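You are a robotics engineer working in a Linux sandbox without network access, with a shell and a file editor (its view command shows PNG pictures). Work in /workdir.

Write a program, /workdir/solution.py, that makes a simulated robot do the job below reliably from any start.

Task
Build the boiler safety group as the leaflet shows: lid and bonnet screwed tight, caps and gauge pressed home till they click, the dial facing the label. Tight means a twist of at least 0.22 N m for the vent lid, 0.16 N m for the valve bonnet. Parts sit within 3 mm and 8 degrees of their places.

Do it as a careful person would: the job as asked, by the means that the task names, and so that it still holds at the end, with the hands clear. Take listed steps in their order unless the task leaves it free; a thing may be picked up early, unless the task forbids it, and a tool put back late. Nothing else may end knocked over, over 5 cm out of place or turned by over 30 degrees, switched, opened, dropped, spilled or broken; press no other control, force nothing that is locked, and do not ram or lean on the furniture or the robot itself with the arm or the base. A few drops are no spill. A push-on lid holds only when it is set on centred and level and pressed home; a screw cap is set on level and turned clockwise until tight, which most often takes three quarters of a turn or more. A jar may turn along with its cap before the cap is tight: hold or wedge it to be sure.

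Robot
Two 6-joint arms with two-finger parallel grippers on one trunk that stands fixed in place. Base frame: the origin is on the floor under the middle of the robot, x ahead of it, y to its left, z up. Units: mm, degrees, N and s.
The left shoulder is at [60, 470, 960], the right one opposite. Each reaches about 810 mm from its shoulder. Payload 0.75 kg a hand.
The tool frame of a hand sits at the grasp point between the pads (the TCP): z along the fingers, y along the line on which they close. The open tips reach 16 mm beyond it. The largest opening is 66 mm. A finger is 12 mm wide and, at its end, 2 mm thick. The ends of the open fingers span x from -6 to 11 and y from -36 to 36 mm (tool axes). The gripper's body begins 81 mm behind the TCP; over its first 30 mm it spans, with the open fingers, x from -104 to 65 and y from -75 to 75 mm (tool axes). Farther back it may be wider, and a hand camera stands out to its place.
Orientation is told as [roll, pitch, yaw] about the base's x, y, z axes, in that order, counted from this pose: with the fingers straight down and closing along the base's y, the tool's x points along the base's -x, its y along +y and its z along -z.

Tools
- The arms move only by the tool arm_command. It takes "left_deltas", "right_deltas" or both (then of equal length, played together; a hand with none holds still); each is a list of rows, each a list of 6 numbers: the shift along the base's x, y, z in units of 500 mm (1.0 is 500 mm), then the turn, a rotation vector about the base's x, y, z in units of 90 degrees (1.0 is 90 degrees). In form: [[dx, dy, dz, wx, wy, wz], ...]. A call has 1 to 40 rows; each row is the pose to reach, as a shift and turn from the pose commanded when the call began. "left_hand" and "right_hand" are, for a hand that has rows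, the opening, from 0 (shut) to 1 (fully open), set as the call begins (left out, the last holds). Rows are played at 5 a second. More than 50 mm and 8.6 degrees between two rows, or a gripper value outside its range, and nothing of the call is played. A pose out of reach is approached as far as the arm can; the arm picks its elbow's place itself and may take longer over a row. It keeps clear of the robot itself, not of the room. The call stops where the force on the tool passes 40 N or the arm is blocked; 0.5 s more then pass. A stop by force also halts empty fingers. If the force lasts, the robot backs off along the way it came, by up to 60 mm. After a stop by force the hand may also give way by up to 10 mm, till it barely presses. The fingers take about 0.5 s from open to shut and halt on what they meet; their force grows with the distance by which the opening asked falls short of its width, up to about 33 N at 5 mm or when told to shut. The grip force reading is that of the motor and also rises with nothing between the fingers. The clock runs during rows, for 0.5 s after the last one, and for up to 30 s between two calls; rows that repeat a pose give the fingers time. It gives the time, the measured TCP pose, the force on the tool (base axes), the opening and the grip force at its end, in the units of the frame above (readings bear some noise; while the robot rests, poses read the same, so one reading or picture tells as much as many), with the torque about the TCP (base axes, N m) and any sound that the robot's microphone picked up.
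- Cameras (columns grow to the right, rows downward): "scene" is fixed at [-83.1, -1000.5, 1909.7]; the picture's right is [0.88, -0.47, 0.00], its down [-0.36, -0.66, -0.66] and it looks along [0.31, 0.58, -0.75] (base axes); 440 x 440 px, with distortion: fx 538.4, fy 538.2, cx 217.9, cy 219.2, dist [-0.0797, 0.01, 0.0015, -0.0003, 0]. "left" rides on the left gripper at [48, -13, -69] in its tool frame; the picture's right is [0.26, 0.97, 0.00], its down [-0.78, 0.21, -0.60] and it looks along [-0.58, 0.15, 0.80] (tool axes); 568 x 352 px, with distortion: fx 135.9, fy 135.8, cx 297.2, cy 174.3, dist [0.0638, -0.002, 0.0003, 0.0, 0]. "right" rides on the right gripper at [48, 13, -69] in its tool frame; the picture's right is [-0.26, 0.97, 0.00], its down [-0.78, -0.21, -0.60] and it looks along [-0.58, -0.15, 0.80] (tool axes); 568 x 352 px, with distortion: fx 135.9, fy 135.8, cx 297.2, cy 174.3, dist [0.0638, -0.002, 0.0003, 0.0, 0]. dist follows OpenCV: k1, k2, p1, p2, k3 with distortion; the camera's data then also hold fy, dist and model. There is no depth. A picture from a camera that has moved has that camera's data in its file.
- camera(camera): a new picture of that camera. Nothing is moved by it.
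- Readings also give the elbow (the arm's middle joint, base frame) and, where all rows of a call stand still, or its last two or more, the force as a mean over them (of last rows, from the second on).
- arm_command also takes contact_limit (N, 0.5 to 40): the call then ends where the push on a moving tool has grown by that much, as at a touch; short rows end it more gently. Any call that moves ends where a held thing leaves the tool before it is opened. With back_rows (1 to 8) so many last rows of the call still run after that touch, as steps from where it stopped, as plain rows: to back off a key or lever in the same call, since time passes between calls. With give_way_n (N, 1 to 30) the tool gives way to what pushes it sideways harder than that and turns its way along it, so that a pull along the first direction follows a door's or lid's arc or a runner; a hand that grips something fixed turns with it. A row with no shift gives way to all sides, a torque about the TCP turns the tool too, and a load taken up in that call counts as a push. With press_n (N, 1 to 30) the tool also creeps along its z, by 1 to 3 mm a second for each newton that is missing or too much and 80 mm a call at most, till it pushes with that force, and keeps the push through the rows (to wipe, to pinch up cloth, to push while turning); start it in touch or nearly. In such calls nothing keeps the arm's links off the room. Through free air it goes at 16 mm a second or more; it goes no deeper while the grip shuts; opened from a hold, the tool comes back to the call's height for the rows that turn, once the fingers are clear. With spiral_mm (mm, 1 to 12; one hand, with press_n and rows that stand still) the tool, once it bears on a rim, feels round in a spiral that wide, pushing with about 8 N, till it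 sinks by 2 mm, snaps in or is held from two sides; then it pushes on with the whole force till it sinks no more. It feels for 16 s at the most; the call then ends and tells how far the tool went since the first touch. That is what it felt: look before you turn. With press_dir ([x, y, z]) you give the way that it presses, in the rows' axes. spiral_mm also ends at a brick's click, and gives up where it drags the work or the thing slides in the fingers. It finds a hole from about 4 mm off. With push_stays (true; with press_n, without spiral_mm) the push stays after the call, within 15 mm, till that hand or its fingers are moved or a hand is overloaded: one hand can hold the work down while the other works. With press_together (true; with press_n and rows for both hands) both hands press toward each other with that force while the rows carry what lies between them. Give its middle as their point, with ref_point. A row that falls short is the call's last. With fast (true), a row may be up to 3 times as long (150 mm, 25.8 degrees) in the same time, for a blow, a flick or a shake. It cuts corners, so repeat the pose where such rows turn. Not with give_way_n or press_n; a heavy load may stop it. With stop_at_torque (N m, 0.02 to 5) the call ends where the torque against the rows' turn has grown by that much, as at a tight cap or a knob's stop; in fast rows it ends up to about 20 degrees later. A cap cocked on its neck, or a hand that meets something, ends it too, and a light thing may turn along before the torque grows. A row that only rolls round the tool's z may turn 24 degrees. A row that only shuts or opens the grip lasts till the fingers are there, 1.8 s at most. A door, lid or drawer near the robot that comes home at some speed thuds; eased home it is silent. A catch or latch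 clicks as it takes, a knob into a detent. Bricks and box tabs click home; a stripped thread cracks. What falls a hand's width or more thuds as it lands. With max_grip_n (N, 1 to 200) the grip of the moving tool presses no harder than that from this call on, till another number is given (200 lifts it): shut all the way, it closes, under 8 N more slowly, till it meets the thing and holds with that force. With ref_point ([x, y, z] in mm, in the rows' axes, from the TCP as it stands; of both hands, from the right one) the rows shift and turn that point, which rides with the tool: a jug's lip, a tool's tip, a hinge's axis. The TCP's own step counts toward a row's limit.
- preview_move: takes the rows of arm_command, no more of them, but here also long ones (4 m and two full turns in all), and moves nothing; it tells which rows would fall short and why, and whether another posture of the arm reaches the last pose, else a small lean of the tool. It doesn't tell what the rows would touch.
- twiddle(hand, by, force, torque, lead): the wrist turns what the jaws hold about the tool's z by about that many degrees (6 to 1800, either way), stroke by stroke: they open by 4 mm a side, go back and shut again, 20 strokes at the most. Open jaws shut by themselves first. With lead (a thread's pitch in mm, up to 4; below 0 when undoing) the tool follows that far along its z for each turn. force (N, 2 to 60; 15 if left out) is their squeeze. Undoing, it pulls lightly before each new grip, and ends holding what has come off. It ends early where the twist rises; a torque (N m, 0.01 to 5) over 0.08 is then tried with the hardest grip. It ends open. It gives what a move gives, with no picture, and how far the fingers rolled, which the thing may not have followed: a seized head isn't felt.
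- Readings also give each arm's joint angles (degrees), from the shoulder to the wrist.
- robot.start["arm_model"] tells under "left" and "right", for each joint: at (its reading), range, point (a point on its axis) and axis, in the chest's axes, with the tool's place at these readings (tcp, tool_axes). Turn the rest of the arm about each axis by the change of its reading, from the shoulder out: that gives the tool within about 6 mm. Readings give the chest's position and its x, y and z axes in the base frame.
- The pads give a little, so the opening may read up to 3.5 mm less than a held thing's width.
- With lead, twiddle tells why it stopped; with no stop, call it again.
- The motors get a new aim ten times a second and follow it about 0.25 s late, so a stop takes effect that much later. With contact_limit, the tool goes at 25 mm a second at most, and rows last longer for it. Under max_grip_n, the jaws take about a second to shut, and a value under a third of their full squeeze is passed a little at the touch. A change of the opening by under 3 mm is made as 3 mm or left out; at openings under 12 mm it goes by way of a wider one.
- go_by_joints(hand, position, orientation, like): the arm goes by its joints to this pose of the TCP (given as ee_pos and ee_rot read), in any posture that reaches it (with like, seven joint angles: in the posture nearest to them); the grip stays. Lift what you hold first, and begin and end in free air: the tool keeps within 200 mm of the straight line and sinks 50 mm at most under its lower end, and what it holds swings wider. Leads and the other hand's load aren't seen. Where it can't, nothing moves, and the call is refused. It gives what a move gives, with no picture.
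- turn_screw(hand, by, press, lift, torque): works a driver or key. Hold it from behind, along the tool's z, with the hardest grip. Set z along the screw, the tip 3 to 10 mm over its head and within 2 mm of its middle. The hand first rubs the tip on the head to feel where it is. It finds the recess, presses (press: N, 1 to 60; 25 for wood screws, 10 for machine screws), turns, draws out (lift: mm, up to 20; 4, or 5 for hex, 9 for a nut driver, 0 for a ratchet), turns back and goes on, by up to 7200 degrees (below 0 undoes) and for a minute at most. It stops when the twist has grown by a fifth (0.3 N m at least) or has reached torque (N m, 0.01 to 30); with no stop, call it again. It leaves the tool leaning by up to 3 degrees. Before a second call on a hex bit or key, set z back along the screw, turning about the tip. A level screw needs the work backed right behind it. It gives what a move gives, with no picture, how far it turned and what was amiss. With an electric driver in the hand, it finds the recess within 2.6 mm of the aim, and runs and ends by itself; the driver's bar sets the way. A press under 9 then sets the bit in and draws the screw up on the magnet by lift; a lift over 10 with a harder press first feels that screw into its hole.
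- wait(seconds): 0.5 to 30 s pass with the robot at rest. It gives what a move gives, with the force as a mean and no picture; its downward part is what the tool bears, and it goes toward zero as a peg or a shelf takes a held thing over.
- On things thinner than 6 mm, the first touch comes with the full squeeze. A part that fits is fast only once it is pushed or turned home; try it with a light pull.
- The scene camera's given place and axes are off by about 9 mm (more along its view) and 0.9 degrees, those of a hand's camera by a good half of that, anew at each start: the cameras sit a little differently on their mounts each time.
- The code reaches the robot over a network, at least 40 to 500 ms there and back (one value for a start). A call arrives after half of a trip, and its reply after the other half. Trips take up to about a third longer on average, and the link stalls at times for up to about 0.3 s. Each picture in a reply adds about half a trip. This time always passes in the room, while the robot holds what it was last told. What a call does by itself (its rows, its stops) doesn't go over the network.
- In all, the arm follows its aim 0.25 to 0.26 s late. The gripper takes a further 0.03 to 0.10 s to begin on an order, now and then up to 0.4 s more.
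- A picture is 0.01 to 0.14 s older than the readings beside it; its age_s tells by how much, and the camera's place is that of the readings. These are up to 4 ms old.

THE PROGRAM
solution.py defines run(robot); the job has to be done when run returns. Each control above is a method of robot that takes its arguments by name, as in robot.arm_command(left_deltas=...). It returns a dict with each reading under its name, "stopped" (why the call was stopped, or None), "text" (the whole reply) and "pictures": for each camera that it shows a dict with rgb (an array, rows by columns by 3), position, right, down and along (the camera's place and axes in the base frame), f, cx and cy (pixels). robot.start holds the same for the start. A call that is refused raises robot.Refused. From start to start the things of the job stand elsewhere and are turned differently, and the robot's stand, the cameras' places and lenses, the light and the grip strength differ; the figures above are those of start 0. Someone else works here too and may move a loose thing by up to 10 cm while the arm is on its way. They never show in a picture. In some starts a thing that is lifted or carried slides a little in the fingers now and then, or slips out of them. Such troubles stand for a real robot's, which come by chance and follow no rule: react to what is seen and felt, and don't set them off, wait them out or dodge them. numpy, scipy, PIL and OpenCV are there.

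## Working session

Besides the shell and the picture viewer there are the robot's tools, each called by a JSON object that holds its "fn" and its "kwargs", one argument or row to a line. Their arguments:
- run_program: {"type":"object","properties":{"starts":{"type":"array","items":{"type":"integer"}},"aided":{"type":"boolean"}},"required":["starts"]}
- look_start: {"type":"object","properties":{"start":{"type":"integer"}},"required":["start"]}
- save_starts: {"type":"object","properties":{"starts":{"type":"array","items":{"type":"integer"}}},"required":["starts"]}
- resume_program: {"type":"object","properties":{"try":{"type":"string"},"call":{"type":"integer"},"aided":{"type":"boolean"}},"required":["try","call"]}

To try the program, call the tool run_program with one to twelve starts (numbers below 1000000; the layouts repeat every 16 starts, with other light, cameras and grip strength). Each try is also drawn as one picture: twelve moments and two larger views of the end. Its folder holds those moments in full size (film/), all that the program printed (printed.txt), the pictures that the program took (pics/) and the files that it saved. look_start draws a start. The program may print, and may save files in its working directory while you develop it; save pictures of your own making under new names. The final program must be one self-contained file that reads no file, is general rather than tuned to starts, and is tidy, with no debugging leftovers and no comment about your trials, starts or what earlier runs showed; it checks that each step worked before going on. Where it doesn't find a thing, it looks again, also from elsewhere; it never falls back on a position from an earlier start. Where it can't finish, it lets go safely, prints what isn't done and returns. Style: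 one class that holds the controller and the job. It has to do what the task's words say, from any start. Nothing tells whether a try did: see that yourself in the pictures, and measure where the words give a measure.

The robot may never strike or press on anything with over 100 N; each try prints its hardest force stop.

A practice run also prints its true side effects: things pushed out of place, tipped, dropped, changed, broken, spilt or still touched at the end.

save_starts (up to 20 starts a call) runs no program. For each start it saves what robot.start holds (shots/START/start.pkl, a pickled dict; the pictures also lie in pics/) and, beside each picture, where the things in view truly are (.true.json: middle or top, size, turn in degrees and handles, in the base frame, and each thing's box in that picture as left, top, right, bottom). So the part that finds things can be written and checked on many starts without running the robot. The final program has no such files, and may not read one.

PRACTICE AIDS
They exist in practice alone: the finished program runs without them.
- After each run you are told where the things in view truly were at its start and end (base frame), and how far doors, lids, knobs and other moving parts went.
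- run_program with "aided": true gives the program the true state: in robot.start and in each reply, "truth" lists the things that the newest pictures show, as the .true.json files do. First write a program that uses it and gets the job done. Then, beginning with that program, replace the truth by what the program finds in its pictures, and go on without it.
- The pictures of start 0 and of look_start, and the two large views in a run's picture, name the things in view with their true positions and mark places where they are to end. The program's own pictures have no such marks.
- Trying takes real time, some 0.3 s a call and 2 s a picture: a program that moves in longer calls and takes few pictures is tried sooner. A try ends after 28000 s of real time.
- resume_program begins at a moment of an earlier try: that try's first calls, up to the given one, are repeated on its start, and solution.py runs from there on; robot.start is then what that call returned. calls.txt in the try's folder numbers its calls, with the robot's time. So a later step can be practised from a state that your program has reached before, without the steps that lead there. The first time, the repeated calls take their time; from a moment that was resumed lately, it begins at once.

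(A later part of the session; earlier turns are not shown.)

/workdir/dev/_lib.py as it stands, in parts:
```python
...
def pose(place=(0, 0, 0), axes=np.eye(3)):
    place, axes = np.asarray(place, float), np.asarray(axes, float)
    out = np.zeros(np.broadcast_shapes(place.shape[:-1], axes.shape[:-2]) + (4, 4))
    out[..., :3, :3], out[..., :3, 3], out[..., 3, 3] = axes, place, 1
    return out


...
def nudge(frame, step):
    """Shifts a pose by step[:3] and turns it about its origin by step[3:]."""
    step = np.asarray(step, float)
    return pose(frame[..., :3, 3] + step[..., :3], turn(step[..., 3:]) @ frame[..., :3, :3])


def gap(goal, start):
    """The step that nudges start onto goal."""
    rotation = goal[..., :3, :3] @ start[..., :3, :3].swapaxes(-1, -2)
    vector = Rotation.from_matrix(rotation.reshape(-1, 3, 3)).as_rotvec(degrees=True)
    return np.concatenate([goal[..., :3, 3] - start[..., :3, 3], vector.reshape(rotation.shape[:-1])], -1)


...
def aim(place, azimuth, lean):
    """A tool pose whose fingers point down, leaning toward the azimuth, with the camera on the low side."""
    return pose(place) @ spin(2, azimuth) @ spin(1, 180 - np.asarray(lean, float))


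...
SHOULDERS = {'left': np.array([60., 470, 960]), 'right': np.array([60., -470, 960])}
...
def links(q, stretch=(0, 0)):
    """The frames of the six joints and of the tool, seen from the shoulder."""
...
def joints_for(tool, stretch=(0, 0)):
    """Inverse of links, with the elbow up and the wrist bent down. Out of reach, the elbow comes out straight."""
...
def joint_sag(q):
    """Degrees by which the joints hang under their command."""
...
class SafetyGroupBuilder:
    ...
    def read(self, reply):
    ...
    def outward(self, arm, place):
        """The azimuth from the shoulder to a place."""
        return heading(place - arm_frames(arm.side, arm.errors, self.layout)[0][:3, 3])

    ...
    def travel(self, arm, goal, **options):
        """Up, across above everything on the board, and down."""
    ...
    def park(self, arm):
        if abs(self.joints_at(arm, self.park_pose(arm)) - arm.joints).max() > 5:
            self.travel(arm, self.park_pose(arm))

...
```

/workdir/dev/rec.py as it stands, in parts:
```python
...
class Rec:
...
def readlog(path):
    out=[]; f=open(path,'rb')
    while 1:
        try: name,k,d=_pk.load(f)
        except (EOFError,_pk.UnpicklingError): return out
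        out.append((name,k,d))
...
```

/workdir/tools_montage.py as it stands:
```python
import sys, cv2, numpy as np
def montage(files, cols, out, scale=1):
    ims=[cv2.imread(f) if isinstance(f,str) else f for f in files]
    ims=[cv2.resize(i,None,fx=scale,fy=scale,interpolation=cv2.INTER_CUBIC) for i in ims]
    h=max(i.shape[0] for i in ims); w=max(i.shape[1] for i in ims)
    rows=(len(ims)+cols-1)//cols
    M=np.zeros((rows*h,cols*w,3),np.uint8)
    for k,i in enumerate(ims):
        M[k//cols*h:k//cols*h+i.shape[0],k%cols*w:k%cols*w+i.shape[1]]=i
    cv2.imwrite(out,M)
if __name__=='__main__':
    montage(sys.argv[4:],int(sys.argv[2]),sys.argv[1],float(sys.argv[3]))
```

```bash
cd /workdir; cat src/d_parts.py src/k_robot.py; cat dev/x1.py dev/rec.py dev/mk.py dev/L.py
```

```text
def make_parts():
    def part(name, height, solids):
        return Item(name=name, height=height, solids=solids, pose=None, grip=None)
    return [
        part('float', 48, [disc('white', 16.6, 1, 28), disc('white', 15.5, 0, 29.5), disc('white', 5.8, 29, 47), disc('white', 4.5, 29, 48)]),
        part('fibre washer', 3, [disc('fibre', 25, 0, 3, bore=21.4)]),
        part('vent lid', 32, [disc('brass', 25.1, 0, 20.7), disc('brass', 23.5, 0, 22.3), disc('brass', 4.5, 19, 31), disc('brass', 3.5, 19, 32)]),
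        part('vent cap', 15, [disc('black', 8.2, 0, 13.5), disc('black', 7, 0, 15)]),
        part('valve spindle', 60, [disc('black', 9.8, 0, 2, exact=False), disc('brass', 10, 2, 4.8), disc('brass', 3, 4, 59.6)]),
        part('spring', 34, [disc('steel', 7.3, 1, 33)]),
        part('spring collar', 9, [disc('brass', 9.4, 0, 9)]),
        part('valve bonnet', 52, [disc('black', 18.7, 0, 13.5), disc('black', 17.3, 13, 41.6), disc('black', 7, 40, 52)]),
        part('valve cap', 18, [disc('red', 15.1, 0, 16.3), disc('red', 13.5, 0, 18)]),
        part('pressure gauge', 73, [disc('black', 24.8, -9, 9, 48 * Z, 0), disc('black', 22.4, 0, 11.6, 48 * Z, 0), disc('steel', 25, -12, -9, 48 * Z, 0),
                                    block('brass', (-6.2, -6.2, 13.3), (6.2, 6.2, 25)), disc('brass', 5, .5, 13.3)])]


# ------------------------------------------------------------------------------------------------- the builder

class Trouble(Exception):
    """A step did not work out."""


class SafetyGroupBuilder:
    TRAVEL_HEIGHT = 215.
    MODEL_NOISE = variance(.45, .1)

    def __init__(self, robot):
        self.robot = robot
        self.arms = [Item(side=side, sign=sign, errors=np.zeros(20), offset=np.zeros(6), play=np.zeros(6), load=None,
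                          balance=np.array([5.15, .01, -.27]), mount=None) for side, sign in (('left', 1), ('right', -1))]
        self.read(robot.start)
        for arm in self.arms:
            arm.drawn_mount = invert(self.read_tool(arm)) @ self.read_camera(robot.start['pictures'][arm.side])
        self.layout = self.rough_layout = np.array([480., 0, 732, 0])
        self.prior = np.diag(np.r_[80, 80, 4, 15, ARM_ERROR_SPREAD, ARM_ERROR_SPREAD] ** -2.)
        self.doubt = np.linalg.inv(self.prior)
        self.sightings, self.views, self.rays = [], [], None
        self.parts = {part.name: part for part in make_parts()}

    # ------------------------------------------------------------------------------------------------ readings

    def read(self, reply):
        self.reply = reply
        for arm in self.arms:
            axes = Rotation.from_euler('xyz', reply[arm.side + '_ee_rot'], degrees=True).as_matrix() * [-1, 1, -1]
            arm.joints = joints_for(pose(reply[arm.side + '_ee_pos'] - SHOULDERS[arm.side], axes))
            arm.opening = reply[arm.side + '_gripper_width']
            arm.force, arm.torque = (np.array(reply[arm.side + key]) @ spin(2, getattr(self, 'layout', [0] * 4)[3])[:3, :3]
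                                     for key in ('_force', '_wrist_torque'))

    @staticmethod
    def read_tool(arm):
        return pose(SHOULDERS[arm.side]) @ links(arm.joints)[-1]

    @staticmethod
    def read_camera(picture):
        left, _, right = np.linalg.svd(np.c_[picture['right'], picture['down'], picture['along']])
        return pose(picture['position'], left @ right)

    def tool(self, arm, joints=None):
        """The true pose of the tool in the work frame."""
        return nudge(true_tool(arm.side, arm.joints if joints is None else joints, arm.errors, self.layout), arm.offset)

    def joints_at(self, arm, tool):
        shoulder, tip = arm_frames(arm.side, arm.errors, self.layout)
        return joints_for(invert(shoulder) @ nudge(tool, -arm.offset) @ invert(tip), arm.errors[12:14]) - arm.errors[:6]

    def outward(self, arm, place):
        """The azimuth from the shoulder to a place."""
        return heading(place - arm_frames(arm.side, arm.errors, self.layout)[0][:3, 3])

    # -------------------------------------------------------------------------------------------------- moving

    def send(self, arm, commands, opening=None, **options):
        """Plays joint commands, given without sag, as rows. Returns whether all of them were played."""
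        for first in range(0, len(commands), 40):
            chunk = np.vstack([arm.joints + arm.play, commands[first:first + 40]])
            tools = links(chunk - joint_sag(np.vstack([arm.joints, chunk[1:]])))[-1]
            options[arm.side + '_deltas'] = (gap(tools[1:], tools[0]) / ([500] * 3 + [90] * 3)).tolist()
            if opening is not None:
                options[arm.side + '_hand'] = float(np.clip(opening / MAX_OPENING, 0, 1))
            self.read(self.robot.arm_command(**options))
            arm.play = chunk[-1] - arm.joints
            if 'commanded pose is now the measured' in self.reply['text']:
                arm.play = joint_sag(arm.joints)
            if self.reply['stopped']:
                return False
        return True

    def follow(self, arm, path, hold=1, push=None, **options):
        """Follows joint positions, leading each joint by its play. A push is an added force at the tool."""
        play, place, commands = np.clip(arm.play, -JOINT_PLAY, JOINT_PLAY), arm.joints, []
        for joints in path:
            moves = abs(joints - place) > .02
            play, place = np.where(moves, np.sign(joints - place) * JOINT_PLAY, play), np.where(moves, joints, place)
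            commands.append(joints + play)
        done = self.send(arm, np.array(commands + commands[-1:] * hold), **options)
        if done:
            arm.play = play
        return done

    def paced(self, arm, path, step, turn_step):
        """Rows along a joint path that start and end gently."""
        tools = links(np.vstack([arm.joints, path]))[-1]
        moves = gap(tools[1:], tools[:-1])
        length = np.r_[0, np.cumsum(np.maximum(np.linalg.norm(moves[:, :3], axis=1) / step,
                                               np.linalg.norm(moves[:, 3:], axis=1) / turn_step) + 1e-9)]
        count = int(np.ceil(length[-1] + 1))
        pace = np.cumsum(np.minimum(np.minimum(np.arange(count) + .8, np.arange(count)[::-1] + .35), 1))
        return np.array([np.interp(pace / pace[-1] * length[-1], length, column)
                         for column in np.vstack([arm.joints, path]).T]).T

    def line(self, arm, start, goal):
        """Joint positions along a straight line, pulled in where it is out of reach."""
        tools = nudge(start, np.linspace(0, 1, 13)[1:, None] * gap(goal, start))
        return np.clip(self.joints_at(arm, tools), JOINT_LOW - 2, JOINT_HIGH + 1)

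    def slide(self, arm, goal, step=25, **options):
        """A straight move; step is the length of a row."""
        path = self.paced(arm, self.line(arm, self.tool(arm), goal), step, min(step / 2, 6))
        return self.follow(arm, path, **options)

    def travel(self, arm, goal, **options):
        """Up, across above everything on the board, and down."""
        start = self.tool(arm)
        moves = gap(goal, start)
        if np.linalg.norm(moves[:2]) < 25 and np.linalg.norm(moves[3:]) < 15:
            path = self.line(arm, start, goal)
        else:
            arm.offset = np.zeros(6)
            start = self.tool(arm)
            above = [rise(max(self.TRAVEL_HEIGHT - tool[2, 3], 0)) @ tool for tool in (start, goal)]
            up, down = self.line(arm, start, above[0]), self.line(arm, goal, above[1])[::-1]
            across = self.tool(arm, np.linspace(up[-1], down[0], 25))
            across[:, 2, 3] = np.maximum(across[:, 2, 3], self.TRAVEL_HEIGHT)
            across = np.clip(self.joints_at(arm, across), JOINT_LOW - 2, JOINT_HIGH + 1)
            path = np.vstack([up, across, down, self.joints_at(arm, goal)])
        if not self.follow(arm, self.paced(arm, path, 55, 13), hold=2, fast=True, **options):
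            raise Trouble(f'the {arm.side} arm was stopped on its way')

    def settle(self, arm, goal, onward=-Z, tolerance=.35, **options):
        """Brings the tool exactly to a near goal, with every joint's play taken up for going onward from there."""
        target = self.joints_at(arm, goal)
        sense = np.sign(self.joints_at(arm, pose(5 * onward) @ goal) - target + 1e-9)
        for _ in range(4):
            error = gap(goal, self.tool(arm))
            taken_up = arm.play * sense > .9 * JOINT_PLAY
            if taken_up.all() and np.linalg.norm(error[:3]) < tolerance and np.linalg.norm(error[3:]) < .5:
                return
            ahead = (target - arm.joints) * sense
            back = target - sense * (1.3 * JOINT_PLAY + .08)
            first = np.where(taken_up & (ahead > -.01), arm.joints + arm.play, np.where(ahead > .3, arm.joints, back))
            final = target + sense * JOINT_PLAY
            self.send(arm, np.array([first, first, .25 * first + .75 * final, final, final]), **options)
            arm.play = sense * JOINT_PLAY

    def set_fingers(self, arm, opening, rows=2, **options):
        self.send(arm, np.tile(arm.joints + arm.play, (rows, 1)), opening, **options)

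    def park_pose(self, arm):
        joints = np.array([-8. * arm.sign, -15, 112, 0, 80, 0])
        return self.tool(arm, joints)

    def park(self, arm):
        if abs(self.joints_at(arm, self.park_pose(arm)) - arm.joints).max() > 5:
            self.travel(arm, self.park_pose(arm))

    # ------------------------------------------------------------------------------------------------- looking

    def snap(self, arm):
        """A picture from a hand's camera, placed as the arm's model says."""
        picture = self.robot.camera(camera=arm.side)['pictures'][arm.side]
        joints = joints_for(pose(-SHOULDERS[arm.side]) @ self.read_camera(picture) @ invert(arm.drawn_mount))
        arm.play, arm.joints = arm.play + arm.joints - joints, joints
        rgb = picture['rgb'].astype(np.float32)
        view = Item(arm=arm, rgb=rgb, joints=joints, opening=arm.opening, distortion=np.array(picture['dist'], float),
                    focal=np.array([picture['f'], picture['fy']]), centre=np.array([picture['cx'], picture['cy']]),
                    hidden=np.zeros(rgb.shape[:2], np.uint8))
        arm.balance = view.balance = board_colour(log_colour(cv2.blur(rgb, (3, 3))), arm.balance * [0, 1, 1] + 5.15 * X)
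        if arm.mount is None:
            arm.mount = camera_mount([view], arm.drawn_mount)
        view.camera = self.tool(arm) @ arm.mount
        height, width = view.hidden.shape
        if not hasattr(arm, 'rays'):
            arm.rays = sight_lines(view, mesh(np.arange(.5, height, 2), np.arange(.5, width, 2))[:, ::-1].copy())
        fingers = behind_fingers(arm.mount[:3, 3], arm.rays @ arm.mount[:3, :3].T, arm.opening)
        view.hidden = cv2.dilate(np.kron(fingers.reshape(height // 2, -1), np.ones((2, 2))).astype(np.uint8),
                                 np.ones((5, 5)))
        view.hidden[:3] = view.hidden[-3:] = view.hidden[:, :3] = view.hidden[:, -3:] = 1
        return view

    def world(self):
        """Everything whose place is known."""
        for arm in self.arms:
            if arm.load:
                arm.load.pose = self.tool(arm) @ arm.load.grip
        return [BOARD, STAND] + [part for part in self.parts.values() if part.pose is not None]

    def camera_model(self, arm, joints):
        """Camera poses at the joint positions, and their derivatives by the layout and both arms' errors."""
        own = np.r_[:4, np.arange(20) + (4 if arm is self.arms[0] else 24)]
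        values = np.r_[self.layout, arm.errors] + np.vstack([np.zeros(24), .01 * np.eye(24)])[:, None]
        cameras = true_tool(arm.side, joints, values[..., 4:], values[..., :4]) @ arm.mount
        slopes = np.zeros((len(joints), 6, 44))
        slopes[..., own] = gap(cameras[1:], cameras[0]).transpose(1, 2, 0) / .01
        return cameras[0], slopes

    def calibrate(self):
        """Fits the stand's place and both arms' errors to all camera poses that were measured so far."""
        for _ in range(4 if len(self.sightings) < 8 else 1):
            values = np.r_[self.layout, self.arms[0].errors, self.arms[1].errors]
            firmness, pull = self.prior.copy(), self.prior @ (np.r_[self.rough_layout, np.zeros(40)] - values)
            for arm in self.arms:
                own = [sighting for sighting in self.sightings if sighting.side == arm.side]
                if not own:
                    continue
                cameras, slopes = self.camera_model(arm, np.array([sighting.joints for sighting in own]))
                for sighting, camera, slope in zip(own, cameras, slopes):
                    miss = gap(sighting.pose, camera)
                    weight = 1 / (1 + miss @ sighting.information @ miss / 30) if sighting.used else 1
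                    firmness += weight * slope.T @ sighting.information @ slope
                    pull += weight * slope.T @ (sighting.pull + sighting.information @ miss)
            self.doubt = np.linalg.inv(firmness)
            self.layout, self.arms[0].errors, self.arms[1].errors = np.split(values + self.doubt @ pull, [4, 24])
        self.sightings[-1].used = True

    def locate(self, view):
        """Finds a view's true camera pose from the board and the stand, and learns from it."""
        arm, world = view.arm, self.world()
        (camera,), (slope,) = self.camera_model(arm, view.joints[None])
        spread = slope @ self.doubt @ slope.T + self.MODEL_NOISE

        def measure(frame, radius):
            view.camera = frame
            found = []
            for body in (BOARD, STAND):
                edges = contour(view, body, world, 2.5 if radius < 5 else 5)
                found.append((-edge_motion(edges, frame[:3, 3]), *find_edges(view, edges, radius)))
            return map(np.concatenate, zip(*found))
        rough = np.sqrt(np.trace(spread[3:, 3:])) > 1
        fit = align(camera, spread, measure, (30, 22, 16, 12, 8, 6, 4, 3, 2, 2) if rough else (5, 3, 2))
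        view.camera, view.support = fit.pose, fit.support
        if fit.support * fit.count > (150 if rough else 40) and fit.support > .35:
            soften = np.linalg.inv(np.eye(6) + fit.information @ self.MODEL_NOISE)
            self.sightings.append(Item(side=arm.side, joints=view.joints, pose=fit.pose, used=False,
                                       information=soften @ fit.information, pull=soften @ fit.pull))
            self.calibrate()
        elif rough:
            return False
        else:
            view.camera = camera
        arm.offset = gap(view.camera @ invert(arm.mount), true_tool(arm.side, view.joints, arm.errors, self.layout))
        self.views = self.views[-11:] + [view]
        return True

    def look(self, arm):
        view = self.snap(arm)
        if not self.locate(view):
            raise Trouble('the stand is not where it was seen')
        return view

    def lookout(self, arm, place, distance, turned=0):
        """The reachable tool pose from which the camera looks most steeply at a place, clear of the fingers."""
        azimuth, lean, ahead = mesh([-20, 0, 20], range(-20, 61, 5), range(-15, 30, 5)).T
        tools = aim(place, self.outward(arm, place) + turned + azimuth, lean)
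        sight = (tools @ spin(1, -ahead))[:, :3, 2]
        tools[:, :3, 3] += place - distance * sight - carry(tools, arm.drawn_mount[:3, 3])
        cost = (abs(lean + ahead) + abs(ahead) * .4 + abs(azimuth) * .2 + 1e3 * (joint_room(self.joints_at(arm, tools)) < 2))
        return tools[cost.argmin()]

    def find_bearings(self):
        """Finds the stand and calibrates both arms and their cameras against it."""
        for arm in self.arms:
            self.park(arm)
        for arm in self.arms:
            views = []
            for shift in ((0, 60), (60, 0), (-60, 120), (0, -60)):
                self.travel(arm, self.lookout(arm, np.array([shift[0], arm.sign * shift[1], 0]), 360), opening=MAX_OPENING)
                views.append(self.snap(arm))
                if not self.sightings:
                    found, score = find_stand(views[-1])
                    if score < .08:
                        continue
                    place = carry(pose(self.layout[:3]) @ spin(2, self.layout[3]), np.r_[found[:2], 0])
                    self.layout = self.rough_layout = np.r_[place, self.layout[3] + found[2]]
                if self.locate(views[-1]):
                    break
            else:
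                raise Trouble('the stand was not found')
            for x, y, distance, turned in ((0, 40, 230, 35), (40, 130, 260, -35), (30, 310, 250, 0)):
                self.travel(arm, self.lookout(arm, np.array([x, arm.sign * y, 0]), distance, arm.sign * turned))
                views.append(self.look(arm))
                arm.mount = camera_mount(views, arm.drawn_mount)
                self.calibrate()
            self.park(arm)

def run(robot):
    r=Rec(robot); b=SafetyGroupBuilder(r); t0=_tm.process_time()
    b.find_bearings(); print(b.layout,r.truth['safety group stand']['centre'],'cpu',_tm.process_time()-t0,[round(v.support,2) for v in b.views]); save_state(b,'s0')
    for arm,P in zip(b.arms,(VENT,VALVE)):
        for az,lean in ((0,35),(25,45)):
            goal=aim(P+150*Z,b.outward(arm,P)+az,lean); b.travel(arm,goal); e0=gap(goal,b.tool(arm)); n=r.n
            b.look(arm); o=arm.offset.copy(); b.settle(arm,goal); e1=gap(goal,b.tool(arm)); n=r.n-n
            b.look(arm); e2=gap(goal,b.tool(arm)); b.slide(arm,rise(-15)@goal,step=3); e3=gap(rise(-15)@goal,b.tool(arm)); b.look(arm); e4=gap(rise(-15)@goal,b.tool(arm))
            print(arm.side,'travel',e0[:3],'off',o[:3],n,'settled',e1[:3],e2[:3],'down',e3[:3],e4[:3])
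        b.park(arm)
import pickle as _pk, os as _os, time as _tm, traceback as _tb
np.set_printoptions(precision=2,suppress=True,linewidth=200)
class Rec:
    def __init__(s,robot):
        s.r=robot; s.start=robot.start; s.Refused=robot.Refused; s.n=0; s.f=open('log.pkl','wb'); s.truth={}; s.keep('start',{},robot.start)
    def keep(s,name,k,r):
        for t in r.get('truth',[]): s.truth[t['name']]=t
        d=dict(r); d['pictures']={h:dict(p,rgb=cv2.imencode('.png',p['rgb'])[1]) for h,p in r.get('pictures',{}).items()}
        _pk.dump((name,k,d),s.f); s.f.flush()
    def __getattr__(s,name):
        def call(**k):
            r=getattr(s.r,name)(**k); s.n+=1; s.keep(name,k,r); return r
        return call
def readlog(path):
    out=[]; f=open(path,'rb')
    while 1:
        try: name,k,d=_pk.load(f)
        except (EOFError,_pk.UnpicklingError): return out
        out.append((name,k,d))
def unpack(d): return dict(d,pictures={h:dict(p,rgb=cv2.imdecode(p['rgb'],1)) for h,p in d['pictures'].items()})
class Replay:
    class Refused(Exception): pass
    def __init__(s,path,n=0):
        s.log=readlog(path); s.start=unpack(s.log[0][2]); s.n=n; s.truth={}
        for _,_,d in s.log[:n+1]:
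            for t in d.get('truth',[]): s.truth[t['name']]=t
    def __getattr__(s,name):
        def call(**k):
            s.n+=1
            if s.n>=len(s.log) or s.log[s.n][0]!=name: raise StopIteration(f'replay ends at {s.n}: wants {name}')
            r=unpack(s.log[s.n][2])
            for t in r.get('truth',[]): s.truth[t['name']]=t
            return r
        return call
def save_state(b,name):
    d=dict(vars(b)); r=d.pop('robot'); d['views']=[Item(**dict({k:x for k,x in vars(v).items() if k!='odds'},rgb=v.rgb.astype(np.uint8))) for v in d['views']]
    _pk.dump((d,r.n,r.truth),open(name+'.pkl','wb')); print('STATE',name,'call',r.n,'t',b.reply['clock'])
def load_state(cls,robot,path):
    d,n,truth=_pk.load(open(path,'rb')); b=cls.__new__(cls); b.__dict__.update(d); b.robot=robot; robot.n=n; robot.truth.update(truth)
    for v in b.views: v.rgb=v.rgb.astype(np.float32)
    return b
import glob,sys
def source(files=None): return ''.join(open(f).read() for f in sorted(glob.glob('/workdir/src/[a-y]_*.py')))
if __name__=='__main__':
    s=source()
    for f in sys.argv[1:] or ['/workdir/src/z_run.py']: s+=open(f).read()
    open('/workdir/solution.py','w').write(s)
import mk,pickle,glob,json,sys,time,os
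open('/workdir/dev/_lib.py','w').write(mk.source())
from _lib import *
import _lib
sys.path.append('/workdir')
from tools_montage import montage
np.set_printoptions(precision=2,suppress=True,linewidth=200)
def oldviews():
    V=[]
    for c in pickle.load(open('cams.pkl','rb')):
        o=np.r_[c['S'][:2],732]; hid=c['hide'].astype(np.uint8); hid[:3]=hid[-3:]=1; hid[:,:3]=hid[:,-3:]=1
        V.append(Item(rgb=c['rgb'].astype(np.float32),balance=board_colour(log_colour(cv2.blur(c['rgb'],(3,3))),np.array([5.1,.01,-.29])),q=c['q'],camera=pose(c['t']-o,c['R']),focal=np.array([c['f'],c['fy']]),centre=np.array([c['cx'],c['cy']]),distortion=np.array(c['dist'],float),hidden=hid,side=c['h'],run=c['run'],truth=c['truth'],origin=o,w=c['w'],mount=pose(c['tm'],c['Rm']),read=pose(c['tp'],c['tR'])))
    return V
def crop(v,P,half,n=260,pts=None,w=None,gamma=1):
    P=np.array(P,float); e=v.camera[:3,3]; z=unit(P-e); x=unit(np.cross(z,Z)); y=np.cross(z,x); D=np.linalg.norm(P-e)
    g=np.linspace(-half,half,n); im=sample(np.ascontiguousarray(v.rgb).astype(np.uint8),project(v,P+g[None,:,None]*x+g[:,None,None]*y),cv2.INTER_CUBIC,0)[...,::-1].copy()
    if gamma!=1: im=(255*(im/255.)**gamma).astype(np.uint8)
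    if pts is not None:
        r=pts-e; u=np.c_[r@x,r@y]/(r@z)[:,None]*D
        for i,a in enumerate((u+half)/(2*half)*(n-1)):
            if abs(a).max()<5000: cv2.circle(im,tuple(np.round(a*8).astype(int)),8,(255,0,255) if w is None or w[i]>.3 else (255,255,0),-1,cv2.LINE_AA,3)
    return im
def full(v,pts=None,scale=2,w=None):
    im=cv2.resize(v.rgb[...,::-1].astype(np.uint8),None,fx=scale,fy=scale,interpolation=cv2.INTER_CUBIC)
    if pts is not None and len(pts):
        for i,u in enumerate(project(v,pts)):
            if abs(u).max()<3000: cv2.circle(im,tuple(np.round(((u+.5)*scale-.5)*8).astype(int)),7,(255,0,255) if w is None or w[i]>.3 else (255,255,0),-1,cv2.LINE_AA,3)
    return cv2.rotate(im,cv2.ROTATE_180)
def text(im,s,y=14): cv2.putText(im,s,(3,y),0,.45,(0,0,0),3); cv2.putText(im,s,(3,y),0,.45,(255,255,255),1); return im
```

{"fn": "run_program", "kwargs": {
  "starts": [3,11,12],
  "aided": true
}}

```text
start 3: the program ran to its end; ended at 105 s after 62 calls; force stops 0; side effects: none; picture: runs/008_start3/film.png
truly, at the start (base frame, mm): float middle [498.0, 466.0, 744.0], turned -93.0 degrees; fibre washer middle [383.0, 360.0, 741.0], turned -90.0 degrees; valve spindle middle [344.0, -176.0, 762.0], turned -107.0 degrees; spring middle [348.0, -13.0, 749.0], turned -90.0 degrees; spring collar middle [313.0, -115.0, 736.0], turned 55.0 degrees; vent lid middle [578.0, 158.0, 748.0], turned 161.0 degrees; vent cap middle [494.0, 268.0, 739.0], turned 46.0 degrees; valve bonnet middle [558.0, 54.0, 750.0], turned 93.0 degrees; valve cap middle [444.0, -173.0, 741.0], turned -72.0 degrees; pressure gauge middle [565.0, 411.0, 744.0], turned 113.0 degrees; safety group stand middle [423.0, 70.0, 782.0], turned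 -90.0 degrees; safety group kit board middle [453.0, 70.0, 735.0], turned -90.0 degrees; leaflet middle [730.0, 132.0, 853.0], turned -89.0 degrees
truly, at the end (base frame, mm): float middle [498.0, 466.0, 744.0], turned -93.0 degrees; fibre washer middle [383.0, 360.0, 741.0], turned -90.0 degrees; valve spindle middle [344.0, -176.0, 762.0], turned -107.0 degrees; spring middle [348.0, -13.0, 749.0], turned -90.0 degrees; spring collar middle [313.0, -115.0, 736.0], turned 55.0 degrees; vent lid middle [578.0, 158.0, 748.0], turned 161.0 degrees; vent cap middle [494.0, 268.0, 739.0], turned 46.0 degrees; valve bonnet middle [558.0, 54.0, 750.0], turned 93.0 degrees; valve cap middle [444.0, -173.0, 741.0], turned -72.0 degrees; pressure gauge middle [565.0, 411.0, 744.0], turned 113.0 degrees; blue thermometer middle [548.0, 574.0, 743.0], turned -90.0 degrees; air vent middle [610.0, 574.0, 762.0], turned -90.0 degrees; red thermometer middle [548.0, 646.0, 743.0], turned -90.0 degrees; square parts block middle [579.0, 610.0, 733.0], turned -90.0 degrees
[426.92  71.57 730.35  -0.12] [423.0, 70.0, 782.0] cpu 4.8586057469999995 [np.float64(0.79), np.float64(0.65), np.float64(0.78), np.float64(0.84), np.float64(0.65), np.float64(0.72), np.float64(0.72), np.float64(0.87)]
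STATE s0 call 24 t 44.1
left travel [-0.84  1.62 -1.84] off [ 0.24  0.09 -0.05] 5 settled [0.17 0.21 0.42] [ 1.07 -0.    0.24] down [-0.45 -0.23 -2.51] [ 0.55 -0.41 -2.5 ]
left travel [-0.09 -0.72 -0.34] off [ 0.03  0.05 -0.36] 5 settled [ 0.4   1.73 -0.37] [ 0.62  1.79 -0.74] down [-0.31 -1.45 -2.66] [ 0.05 -1.54 -2.72]
right travel [-0.2  -2.7  -1.12] off [ 0.14 -0.    0.14] 5 settled [1.04 0.44 0.75] [1.05 0.61 1.88] down [-0.7  -0.4  -5.21] [-0.87 -0.1  -4.35]
right travel [-2.37  1.7   0.79] off [ 0.26 -0.24 -0.2 ] 5 settled [-0.55  0.78  0.49] [-0.8   1.38  1.57] down [-0.2  -0.16 -5.74] [-0.52 -0.36 -4.54]

start 11: the program ran to its end; ended at 102 s after 58 calls; force stops 0; side effects: none; picture: runs/008_start11/film.png
truly, at the start (base frame, mm): float middle [473.0, 259.0, 756.0], turned 105.0 degrees; fibre washer middle [533.0, 310.0, 741.0], turned -90.0 degrees; valve spindle middle [458.0, -281.0, 762.0], turned 94.0 degrees; spring middle [644.0, -341.0, 749.0], turned 52.0 degrees; spring collar middle [488.0, -79.0, 736.0], turned 59.0 degrees; vent lid middle [691.0, 344.0, 748.0], turned -55.0 degrees; vent cap middle [619.0, 303.0, 739.0], turned 126.0 degrees; valve bonnet middle [705.0, -204.0, 750.0], turned -11.0 degrees; valve cap middle [434.0, -153.0, 729.0], turned -60.0 degrees; pressure gauge middle [719.0, 210.0, 768.0], turned 59.0 degrees; safety group stand middle [573.0, 20.0, 782.0], turned -90.0 degrees; safety group kit board middle [603.0, 20.0, 735.0], turned -90.0 degrees
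truly, at the end (base frame, mm): float middle [473.0, 259.0, 756.0], turned 105.0 degrees; fibre washer middle [533.0, 310.0, 741.0], turned -90.0 degrees; valve spindle middle [458.0, -281.0, 762.0], turned 94.0 degrees; spring middle [644.0, -341.0, 749.0], turned 52.0 degrees; spring collar middle [488.0, -79.0, 736.0], turned 59.0 degrees; vent lid middle [691.0, 344.0, 748.0], turned -55.0 degrees; vent cap middle [619.0, 303.0, 739.0], turned 126.0 degrees; valve bonnet middle [705.0, -204.0, 750.0], turned -11.0 degrees; valve cap middle [434.0, -153.0, 729.0], turned -60.0 degrees; pressure gauge middle [719.0, 210.0, 768.0], turned 59.0 degrees
[575.23  21.67 731.63  -0.1 ] [573.0, 20.0, 782.0] cpu 4.148790894999999 [np.float64(0.73), np.float64(0.71), np.float64(0.77), np.float64(0.87), np.float64(0.74), np.float64(0.7), np.float64(0.77), np.float64(0.9)]
STATE s0 call 20 t 40.5
left travel [ 0.01  2.05 -3.51] off [-0.15 -0.34 -0.22] 5 settled [ 1.31 -0.18  3.54] [ 1.67 -0.23  2.8 ] down [-0.27  1.07 -5.35] [ 0.17  0.91 -5.43]
left travel [ 0.75  2.26 -0.17] off [-0.02 -0.12 -0.01] 5 settled [-0.15 -0.68  1.18] [-0.17 -0.95  1.05] down [ 0.91 -0.65 -3.06] [ 0.8  -0.77 -3.32]
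right travel [-3.9  -1.49 -6.22] off [-0.12  0.12  0.1 ] 5 settled [-0.5  -0.23 -2.51] [-0.88  0.47 -1.92] down [ 0.5  -0.61 -6.73] [ 0.13  0.22 -6.17]
right travel [-2.42  0.5   2.07] off [ 0.21  0.06 -0.13] 5 settled [1.2  1.24 1.24] [0.61 2.09 2.12] down [-2.35 -1.13 -9.39] [-3.03 -0.62 -8.61]

start 12: the program ran to its end; ended at 92 s after 58 calls; force stops 0; side effects: none; picture: runs/008_start12/film.png
truly, at the start (base frame, mm): float middle [423.0, 174.0, 744.0], turned -105.0 degrees; fibre washer middle [533.0, 310.0, 741.0], turned -90.0 degrees; valve spindle middle [465.0, -45.0, 762.0], turned 125.0 degrees; spring middle [596.0, -360.0, 737.0], turned -121.0 degrees; spring collar middle [439.0, 38.0, 725.0], turned 90.0 degrees; vent lid middle [672.0, 288.0, 748.0], turned 96.0 degrees; vent cap middle [462.0, 262.0, 739.0], turned 104.0 degrees; valve bonnet middle [734.0, -231.0, 750.0], turned 48.0 degrees; valve cap middle [537.0, -302.0, 741.0], turned 136.0 degrees; pressure gauge middle [687.0, 156.0, 744.0], turned 26.0 degrees; safety group stand middle [573.0, 20.0, 782.0], turned -90.0 degrees
truly, at the end (base frame, mm): float middle [423.0, 174.0, 744.0], turned -105.0 degrees; valve spindle middle [465.0, -45.0, 762.0], turned 125.0 degrees; spring middle [596.0, -360.0, 737.0], turned -121.0 degrees; spring collar middle [439.0, 38.0, 725.0], turned 90.0 degrees; vent lid middle [672.0, 288.0, 748.0], turned 96.0 degrees; valve bonnet middle [734.0, -231.0, 750.0], turned 48.0 degrees; valve cap middle [537.0, -302.0, 741.0], turned 136.0 degrees; pressure gauge middle [687.0, 156.0, 744.0], turned 26.0 degrees
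[577.46  12.94 731.29  -0.47] [573.0, 20.0, 782.0] cpu 3.861225302 [np.float64(0.75), np.float64(0.74), np.float64(0.76), np.float64(0.79), np.float64(0.65), np.float64(0.57), np.float64(0.74), np.float64(0.73)]
STATE s0 call 20 t 37.1
left travel [ 2.65  1.22 -7.1 ] off [ 0.49 -0.16  0.19] 5 settled [-0.25  0.63 -3.23] [-0.15  0.11 -2.73] down [-1.14  0.44 -7.46] [-0.86  0.17 -6.74]
left travel [-0.37 -0.99 -0.04] off [-0.1  -0.18 -0.2 ] 5 settled [1.77 1.3  2.84] [1.67 1.02 3.74] down [-1.59  0.33 -4.19] [-1.86  0.32 -3.47]
right travel [ 2.3  -2.48 -1.78] off [-0.05  0.35  0.04] 5 settled [-0.87  0.33  0.55] [-0.28  0.79  0.37] down [-0.42  0.73 -2.66] [-0.15  0.98 -2.9 ]
right travel [0.34 0.04 1.18] off [0.07 0.14 0.  ] 5 settled [-0.22 -0.47 -2.83] [ 0.22  0.24 -2.91] down [-1.16 -0.94 -6.53] [-0.52 -0.46 -6.31]
```

View /workdir/start0/pics/000_scene.png

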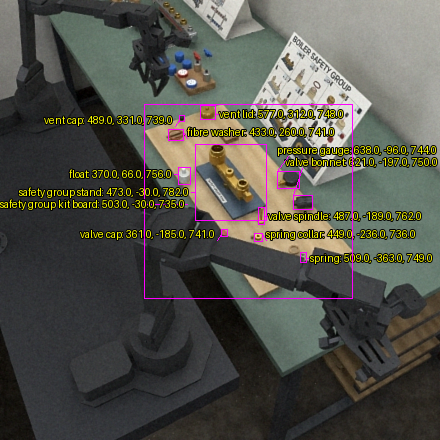

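```bash
cd /workdir/dev; cat > d1.py <<'E'
from L import *
exec(open('rec.py').read())
def rd(d,s):
    axes = Rotation.from_euler('xyz', d[s + '_ee_rot'], degrees=True).as_matrix() * [-1, 1, -1]
    return pose(d[s+'_ee_pos']-SHOULDERS[s],axes)
log=readlog(sys.argv[1]+'/log.pkl')
C={s:rd(log[0][2],s) for s in SHOULDERS}
for i,(name,k,d) in enumerate(log):
    if name!='arm_command': continue
    for s in C:
        if s+'_deltas' in k:
            rows=nudge(C[s],np.array(k[s+'_deltas'])*([500]*3+[90]*3)); C[s]=rows[-1]
            q=joints_for(rd(d,s)); qc=joints_for(C[s])
            if i>int(sys.argv[2]): print(i,s[0],len(rows),'cmd',qc,'cmd-read',qc-q,'+sag',qc-q+joint_sag(q),np.array(d[s+'_force']))
print(log[-3][2]['text'])
E
python d1.py ../runs/008_start11 20
```

```text
21 l 12 cmd [-35.74  40.89  68.76  -0.15  35.85  -3.13] cmd-read [-0.24  0.41 -0.5   1.64  0.3  -1.47] +sag [-0.24  1.68  0.01  1.65  0.45 -1.47] [ 1.7 -0.9  2.1]
23 l 5 cmd [-35.32  41.03  68.94   0.2   35.99  -3.32] cmd-read [-0.21  0.53 -0.81  1.89  0.42 -1.89] +sag [-0.21  1.8  -0.3   1.91  0.56 -1.89] [ 0.3 -0.4  1.4]
24 l 5 cmd [-35.57  41.13  68.65   0.44  36.1   -3.73] cmd-read [-0.15  0.57 -0.71  1.58  0.31 -1.66] +sag [-0.15  1.85 -0.21  1.58  0.45 -1.66] [ 1.5 -0.8  1.5]
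25 l 5 cmd [-35.5   41.18  68.75   0.14  35.98  -3.52] cmd-read [-0.15  0.36 -0.64  1.16  0.37 -1.24] +sag [-0.15  1.63 -0.13  1.16  0.51 -1.24] [0.5 0.4 0.7]
26 l 5 cmd [-35.5   40.95  68.84  -0.27  36.03  -3.11] cmd-read [-0.2   0.12 -0.72  1.78  0.23 -1.77] +sag [-0.2   1.39 -0.22  1.79  0.37 -1.77] [0.  0.7 0.4]
28 l 7 cmd [-35.84  41.91  69.67   0.47  33.75  -3.8 ] cmd-read [-0.4   0.42 -0.23  1.79 -0.48 -1.88] +sag [-0.4   1.7   0.27  1.8  -0.34 -1.88] [0.5 0.2 2.4]
30 l 8 cmd [-42.22  41.1   73.75  42.46  33.62 -64.72] cmd-read [-0.07  0.53 -0.43  0.57  0.35 -0.76] +sag [-0.07  1.79  0.06  0.35  0.43 -0.76] [ 0.6 -1.5  2. ]
32 l 5 cmd [-41.79  41.03  73.93  42.86  33.74 -64.95] cmd-read [ 0.14  0.47 -0.76 -0.13  0.67  0.3 ] +sag [ 0.14  1.73 -0.27 -0.35  0.75  0.3 ] [-1.4  1.3  0.4]
33 l 5 cmd [-41.87  40.96  73.61  42.21  34.06 -63.94] cmd-read [ 0.08  0.39 -0.88 -0.38  0.58  0.5 ] +sag [ 0.08  1.65 -0.39 -0.6   0.66  0.5 ] [-0.6 -1.1  1.5]
34 l 5 cmd [-41.92  40.88  73.49  41.92  33.96 -63.7 ] cmd-read [ 0.15  0.29 -0.36 -0.12  0.59 -0.16] +sag [ 0.15  1.55  0.13 -0.34  0.68 -0.16] [-0.1 -0.7  1. ]
35 l 5 cmd [-41.85  40.8   73.99  42.14  33.98 -64.32] cmd-read [ 0.14  0.14 -0.24 -0.1   0.32 -0.13] +sag [ 0.14  1.4   0.25 -0.32  0.4  -0.13] [-0.6 -0.4  0.1]
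37 l 7 cmd [-42.13  42.01  74.64  44.19  32.36 -66.7 ] cmd-read [-0.14  0.69 -0.64 -0.02  0.27 -0.08] +sag [-0.14  1.95 -0.16 -0.24  0.35 -0.08] [ 0.8 -1.2  1.6]
39 l 13 cmd [ -8.15 -15.05 113.55   0.7   78.75  -0.14] cmd-read [-0.01 -0.37  0.77  0.4  -0.36 -0.24] +sag [-0.01  0.1   1.26  0.4  -0.34 -0.24] [ 4.4 -1.2  0.8]
40 r 13 cmd [40.45 46.61 57.94 -5.07 39.67 -2.22] cmd-read [ 0.44  0.14  0.1  -2.01 -0.47  1.98] +sag [ 0.44  1.48  0.62 -1.99 -0.32  1.98] [0.7 1.7 1.2]
42 r 5 cmd [40.29 46.33 59.64 -5.24 38.66 -1.01] cmd-read [ 0.28 -0.14  0.19 -2.01 -0.5   1.91] +sag [ 0.28  1.2   0.71 -1.99 -0.36  1.91] [1.9 2.5 1.4]
43 r 5 cmd [40.41 45.99 59.84 -5.27 38.55 -1.43] cmd-read [ 0.25 -0.41 -0.09 -1.81 -0.13  1.83] +sag [ 0.25  0.93  0.43 -1.78  0.01  1.83] [2.5 1.5 0.6]
44 r 5 cmd [40.37 45.72 59.55 -5.02 38.92 -1.55] cmd-read [ 0.22 -0.66  0.08 -1.8  -0.38  1.68] +sag [ 0.22  0.69  0.6  -1.78 -0.24  1.68] [4.5 2.6 0.3]
45 r 5 cmd [40.35 45.48 59.71 -5.05 38.68 -1.67] cmd-read [ 0.23 -0.45  0.08 -1.79 -0.27  1.67] +sag [ 0.23  0.89  0.6  -1.77 -0.13  1.67] [1.8 1.6 0.6]
47 r 8 cmd [40.63 46.79 60.56 -5.03 36.82 -1.68] cmd-read [ 0.41  0.29 -0.15 -1.7  -0.38  1.69] +sag [ 0.41  1.63  0.37 -1.67 -0.24  1.69] [0.4 0.6 1.7]
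49 r 8 cmd [ 33.97  45.41  65.85  35.3   33.45 -59.86] cmd-read [ 0.38 -0.68  1.37 -0.61 -1.99  0.47] +sag [ 0.38  0.65  1.88 -0.82 -1.89  0.47] [1.4 0.3 1.7]
51 r 5 cmd [ 34.13  44.76  66.71  35.65  33.16 -60.13] cmd-read [ 0.24 -1.16  0.65 -1.52 -1.5   1.44] +sag [ 0.24  0.17  1.16 -1.73 -1.41  1.44] [ 3.6  2.3 -0.3]
52 r 5 cmd [ 33.98  44.27  66.02  34.72  33.66 -59.16] cmd-read [ 0.28 -1.13  1.14 -1.23 -1.92  1.07] +sag [ 0.28  0.19  1.65 -1.44 -1.81  1.07] [ 2.4  1.9 -0.5]
53 r 5 cmd [ 34.03  44.31  66.48  35.02  33.24 -59.52] cmd-read [ 0.36 -1.14  1.12 -1.13 -2.05  1.05] +sag [ 0.36  0.18  1.63 -1.34 -1.95  1.05] [ 3.9  1.2 -0.7]
54 r 5 cmd [ 34.11  44.29  66.48  35.13  33.1  -59.55] cmd-read [ 0.27 -0.79  0.29 -0.89 -1.42  0.63] +sag [ 0.27  0.52  0.79 -1.1  -1.32  0.63] [ 0.7  0.8 -0.9]
56 r 7 cmd [ 34.1   45.93  65.59  37.21  32.23 -62.19] cmd-read [ 0.33 -0.2   0.04 -0.62 -1.43  0.81] +sag [ 0.33  1.12  0.55 -0.83 -1.33  0.81] [-4.3 -2.7  1.7]
58 r 13 cmd [  8.05 -15.45 113.75  -0.43  78.87   0.83] cmd-read [ 0.11 -0.69  1.02 -0.92 -0.87  0.57] +sag [ 0.11 -0.22  1.51 -0.93 -0.86  0.57] [3.8 0.1 0.4]
clock: 97.8
left_ee_pos: [343.4, 430.3, 1023.0]
left_ee_rot: [0.1, -2.6, -8.2]
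left_force: [2.1, -0.5, -1.1]
left_wrist_torque: [0.02, -0.01, -0.01]
left_gripper_width: 65.9
left_finger_force: 0.1
left_joint angles: [8.1, -14.9, 0.0, 113.1, -0.1, 79.3, -0.2]
left_elbow: [40.0, 472.8, 1264.9]
right_ee_pos: [569.9, -47.4, 871.1]
right_ee_rot: [-8.2, -43.8, 74.6]
right_force: [-4.3, -2.7, 1.7]
right_wrist_torque: [-0.04, -0.05, 0.01]
right_gripper_width: 65.9
right_finger_force: 0.1
right_joint angles: [33.8, 46.2, 0.0, 65.4, 37.7, 33.7, -63.0]
right_elbow: [273.9, -326.9, 1125.0]
right joints allow a turn about the tool's z of: [240.0, -110.0]
chest position: [0.1, 0.1, 959.8]
chest axes: [[1.0, 0.0, 0.0], [0.0, 1.0, 0.0], [0.0, 0.0, 1.0]]
```

```bash
cd /workdir/dev; tail -n 32 e3.py | cut -c1-260; ls ../runs/007_start3; cat ../runs/008_start11/calls.txt | sed -n 20,32p | cut -c1-200
```

```text
        n=int(np.ceil(max(1,max(max(np.linalg.norm(b[0]-a[0])/45,np.linalg.norm(rvec(b[1]@a[1].T))/7.5) for a,b in zip(P,P[1:]))*20/rate)))
        rows=[]
        for t in np.linspace(0,1,n+1)[1:]:
            p,R=fk(h,q0+(q1-q0)*t); rows.append(list((p-p0)/500)+list(rvec(R@Ra.T)/90))
        qc[h]=q1; d.cmd[h]=fk(h,q1); r=d.call('arm_command',**{h+'_deltas':rows+[rows[-1]]*hold},**k)
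        if r['stopped'] or 'reach' in r['text']: print(r['text'][:300])
        return r
    def note(tag): out.append((tag,h,qc[h].copy(),cur(h),np.r_[d.r[h+'_force'],d.r[h+'_wrist_torque']],d.r['clock']))
    # free moves
    for i in range(22):
        while 1:
            p=np.array([rng.uniform(250,600),rng.uniform(-600,-100),rng.uniform(890,1000)]); R=aim(radial(h,p)+rng.uniform(-50,50),rng.uniform(0,45))
            if np.linalg.norm(p-R[:,2]*TOOL-SH[h])<595:
                q=ik(h,p,R,qc[h])
                if q[4]>15 and q[1]<65 and abs(q-qc[h]).min()>3: break
        jmove(h,q); note('fast'); d.call('wait',seconds=.5); note('w1')
        if i%3==0: d.call('wait',seconds=2); note('w2')
    # press on the bench beside the board
    for az,tilt,p in ((0,0,[S[0]-60,S[1]-430,720]),(0,35,[S[0]+80,S[1]-430,720]),(45,30,[S[0]+80,S[1]-430,720])):
        R=aim(az,tilt); p=np.array(p,float)-R[:,2]*16
        jmove(h,ik(h,p+[0,0,160],R,qc[h]),right_hand=0); jmove(h,ik(h,p+[0,0,25],R,qc[h]),rate=.6); note('above')
        for z in range(20,-60,-4):
            r=jmove(h,ik(h,p+[0,0,z],R,qc[h]),hold=1); note('press')
            if r['stopped'] or r['right_force'][2]>24: break
        for z in range(z+4,25,6): jmove(h,ik(h,p+[0,0,z],R,qc[h]),hold=1); note('back')
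        jmove(h,ik(h,p+[0,0,160],R,qc[h]))
    # look at the other hand
    p=np.array([400,-60,960.]); 
    jmove('left',ik('left',np.array([400,110,1000.]),aim(-90,40),np.array([40,0,90,0,60,0.])),hold=2)
    for az,tilt,op in ((0,0,1),(90,0,.5),(170,0,1),(-80,0,0),(45,0,0)):
        jmove(h,ik(h,p,aim(az,tilt),qc[h]),hold=2,right_hand=op); note('pose'); d.pic('left')
    pickle.dump(out,open('out.pkl','wb')); d.save()
calls.txt
film
film.png
log.pkl
out.pkl
pics
printed.txt
solution.py
20 40.5 s arm_command
21 43.7 s arm_command
22 43.9 s camera
23 45.9 s arm_command
24 47.7 s arm_command
25 49.5 s arm_command
26 51.3 s arm_command
27 51.5 s camera
28 53.9 s arm_command
29 54.3 s camera
30 56.9 s arm_command
31 57.1 s camera
32 59.2 s arm_command
```

```bash
cd /workdir/dev; cat > x2.py <<'E'

def run(robot):
    r=Rec(robot); b=SafetyGroupBuilder(r); out=[]
    for arm in b.arms:
        goal=aim(np.array([0,arm.sign*75,330.]),b.outward(arm,arm.sign*75*Y),35); b.travel(arm,goal)
        qc=arm.joints+arm.play; q0=qc.copy()
        def go(rows,tag):
            nonlocal qc
            T=links(np.vstack([qc,rows]))[-1]; b.read(r.arm_command(**{arm.side+'_deltas':(gap(T[1:],T[0])/([500]*3+[90]*3)).tolist()})); qc=rows[-1]
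            out.append((arm.side,tag,qc-q0,arm.joints-q0,arm.force))
        for d,n in ((1,16),(-1,24),(1,20)):
            for i in range(n): go(np.array([qc+d*.12]),0)
        for n in (10,5,2,1):
            for d in (-1,1,-1,1):
                go(np.vstack([np.linspace(qc,qc+d*2,n+1)[1:]]),n); go(np.array([qc]),-n)
        b.park(arm)
    _pk.dump(out,open('out.pkl','wb'))
E
python mk.py rec.py x2.py
```

```text
(no output)
```

{"fn": "run_program", "kwargs": {
  "starts": [3,11]
}}

```text
start 3: the program ran to its end; ended at 215 s after 188 calls; force stops 0; side effects: none; picture: runs/009_start3/film.png
truly, at the start (base frame, mm): float middle [498.0, 466.0, 744.0], turned -93.0 degrees; fibre washer middle [383.0, 360.0, 741.0], turned -90.0 degrees; valve spindle middle [344.0, -176.0, 762.0], turned -107.0 degrees; spring middle [348.0, -13.0, 749.0], turned -90.0 degrees; spring collar middle [313.0, -115.0, 736.0], turned 55.0 degrees; vent lid middle [578.0, 158.0, 748.0], turned 161.0 degrees; vent cap middle [494.0, 268.0, 739.0], turned 46.0 degrees; valve bonnet middle [558.0, 54.0, 750.0], turned 93.0 degrees; valve cap middle [444.0, -173.0, 741.0], turned -72.0 degrees; pressure gauge middle [565.0, 411.0, 744.0], turned 113.0 degrees; safety group stand middle [423.0, 70.0, 782.0], turned -90.0 degrees; safety group kit board middle [453.0, 70.0, 735.0], turned -90.0 degrees; leaflet middle [730.0, 132.0, 853.0], turned -89.0 degrees
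truly, at the end (base frame, mm): float middle [498.0, 466.0, 744.0], turned -93.0 degrees; fibre washer middle [383.0, 360.0, 741.0], turned -90.0 degrees; valve spindle middle [344.0, -176.0, 762.0], turned -107.0 degrees; spring middle [348.0, -13.0, 749.0], turned -90.0 degrees; spring collar middle [313.0, -115.0, 736.0], turned 55.0 degrees; vent lid middle [578.0, 158.0, 748.0], turned 161.0 degrees; vent cap middle [494.0, 268.0, 739.0], turned 46.0 degrees; valve bonnet middle [558.0, 54.0, 750.0], turned 93.0 degrees; valve cap middle [444.0, -173.0, 741.0], turned -72.0 degrees; pressure gauge middle [565.0, 411.0, 744.0], turned 113.0 degrees; blue thermometer middle [548.0, 574.0, 743.0], turned -90.0 degrees; air vent middle [610.0, 574.0, 762.0], turned -90.0 degrees; red thermometer middle [548.0, 646.0, 743.0], turned -90.0 degrees; square parts block middle [579.0, 610.0, 733.0], turned -90.0 degrees; air vent middle [610.0, 646.0, 762.0], turned -90.0 degrees

start 11: the program ran to its end; ended at 214 s after 188 calls; force stops 0; side effects: none; picture: runs/009_start11/film.png
truly, at the start (base frame, mm): float middle [473.0, 259.0, 756.0], turned 105.0 degrees; fibre washer middle [533.0, 310.0, 741.0], turned -90.0 degrees; valve spindle middle [458.0, -281.0, 762.0], turned 94.0 degrees; spring middle [644.0, -341.0, 749.0], turned 52.0 degrees; spring collar middle [488.0, -79.0, 736.0], turned 59.0 degrees; vent lid middle [691.0, 344.0, 748.0], turned -55.0 degrees; vent cap middle [619.0, 303.0, 739.0], turned 126.0 degrees; valve bonnet middle [705.0, -204.0, 750.0], turned -11.0 degrees; valve cap middle [434.0, -153.0, 729.0], turned -60.0 degrees; pressure gauge middle [719.0, 210.0, 768.0], turned 59.0 degrees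; safety group stand middle [573.0, 20.0, 782.0], turned -90.0 degrees; safety group kit board middle [603.0, 20.0, 735.0], turned -90.0 degrees
truly, at the end (base frame, mm): float middle [473.0, 259.0, 756.0], turned 105.0 degrees; fibre washer middle [533.0, 310.0, 741.0], turned -90.0 degrees; valve spindle middle [458.0, -281.0, 762.0], turned 94.0 degrees; spring middle [644.0, -341.0, 749.0], turned 52.0 degrees; spring collar middle [488.0, -79.0, 736.0], turned 59.0 degrees; vent lid middle [691.0, 344.0, 748.0], turned -55.0 degrees; vent cap middle [619.0, 303.0, 739.0], turned 126.0 degrees; valve bonnet middle [705.0, -204.0, 750.0], turned -11.0 degrees; valve cap middle [434.0, -153.0, 729.0], turned -60.0 degrees; pressure gauge middle [719.0, 210.0, 768.0], turned 59.0 degrees
```

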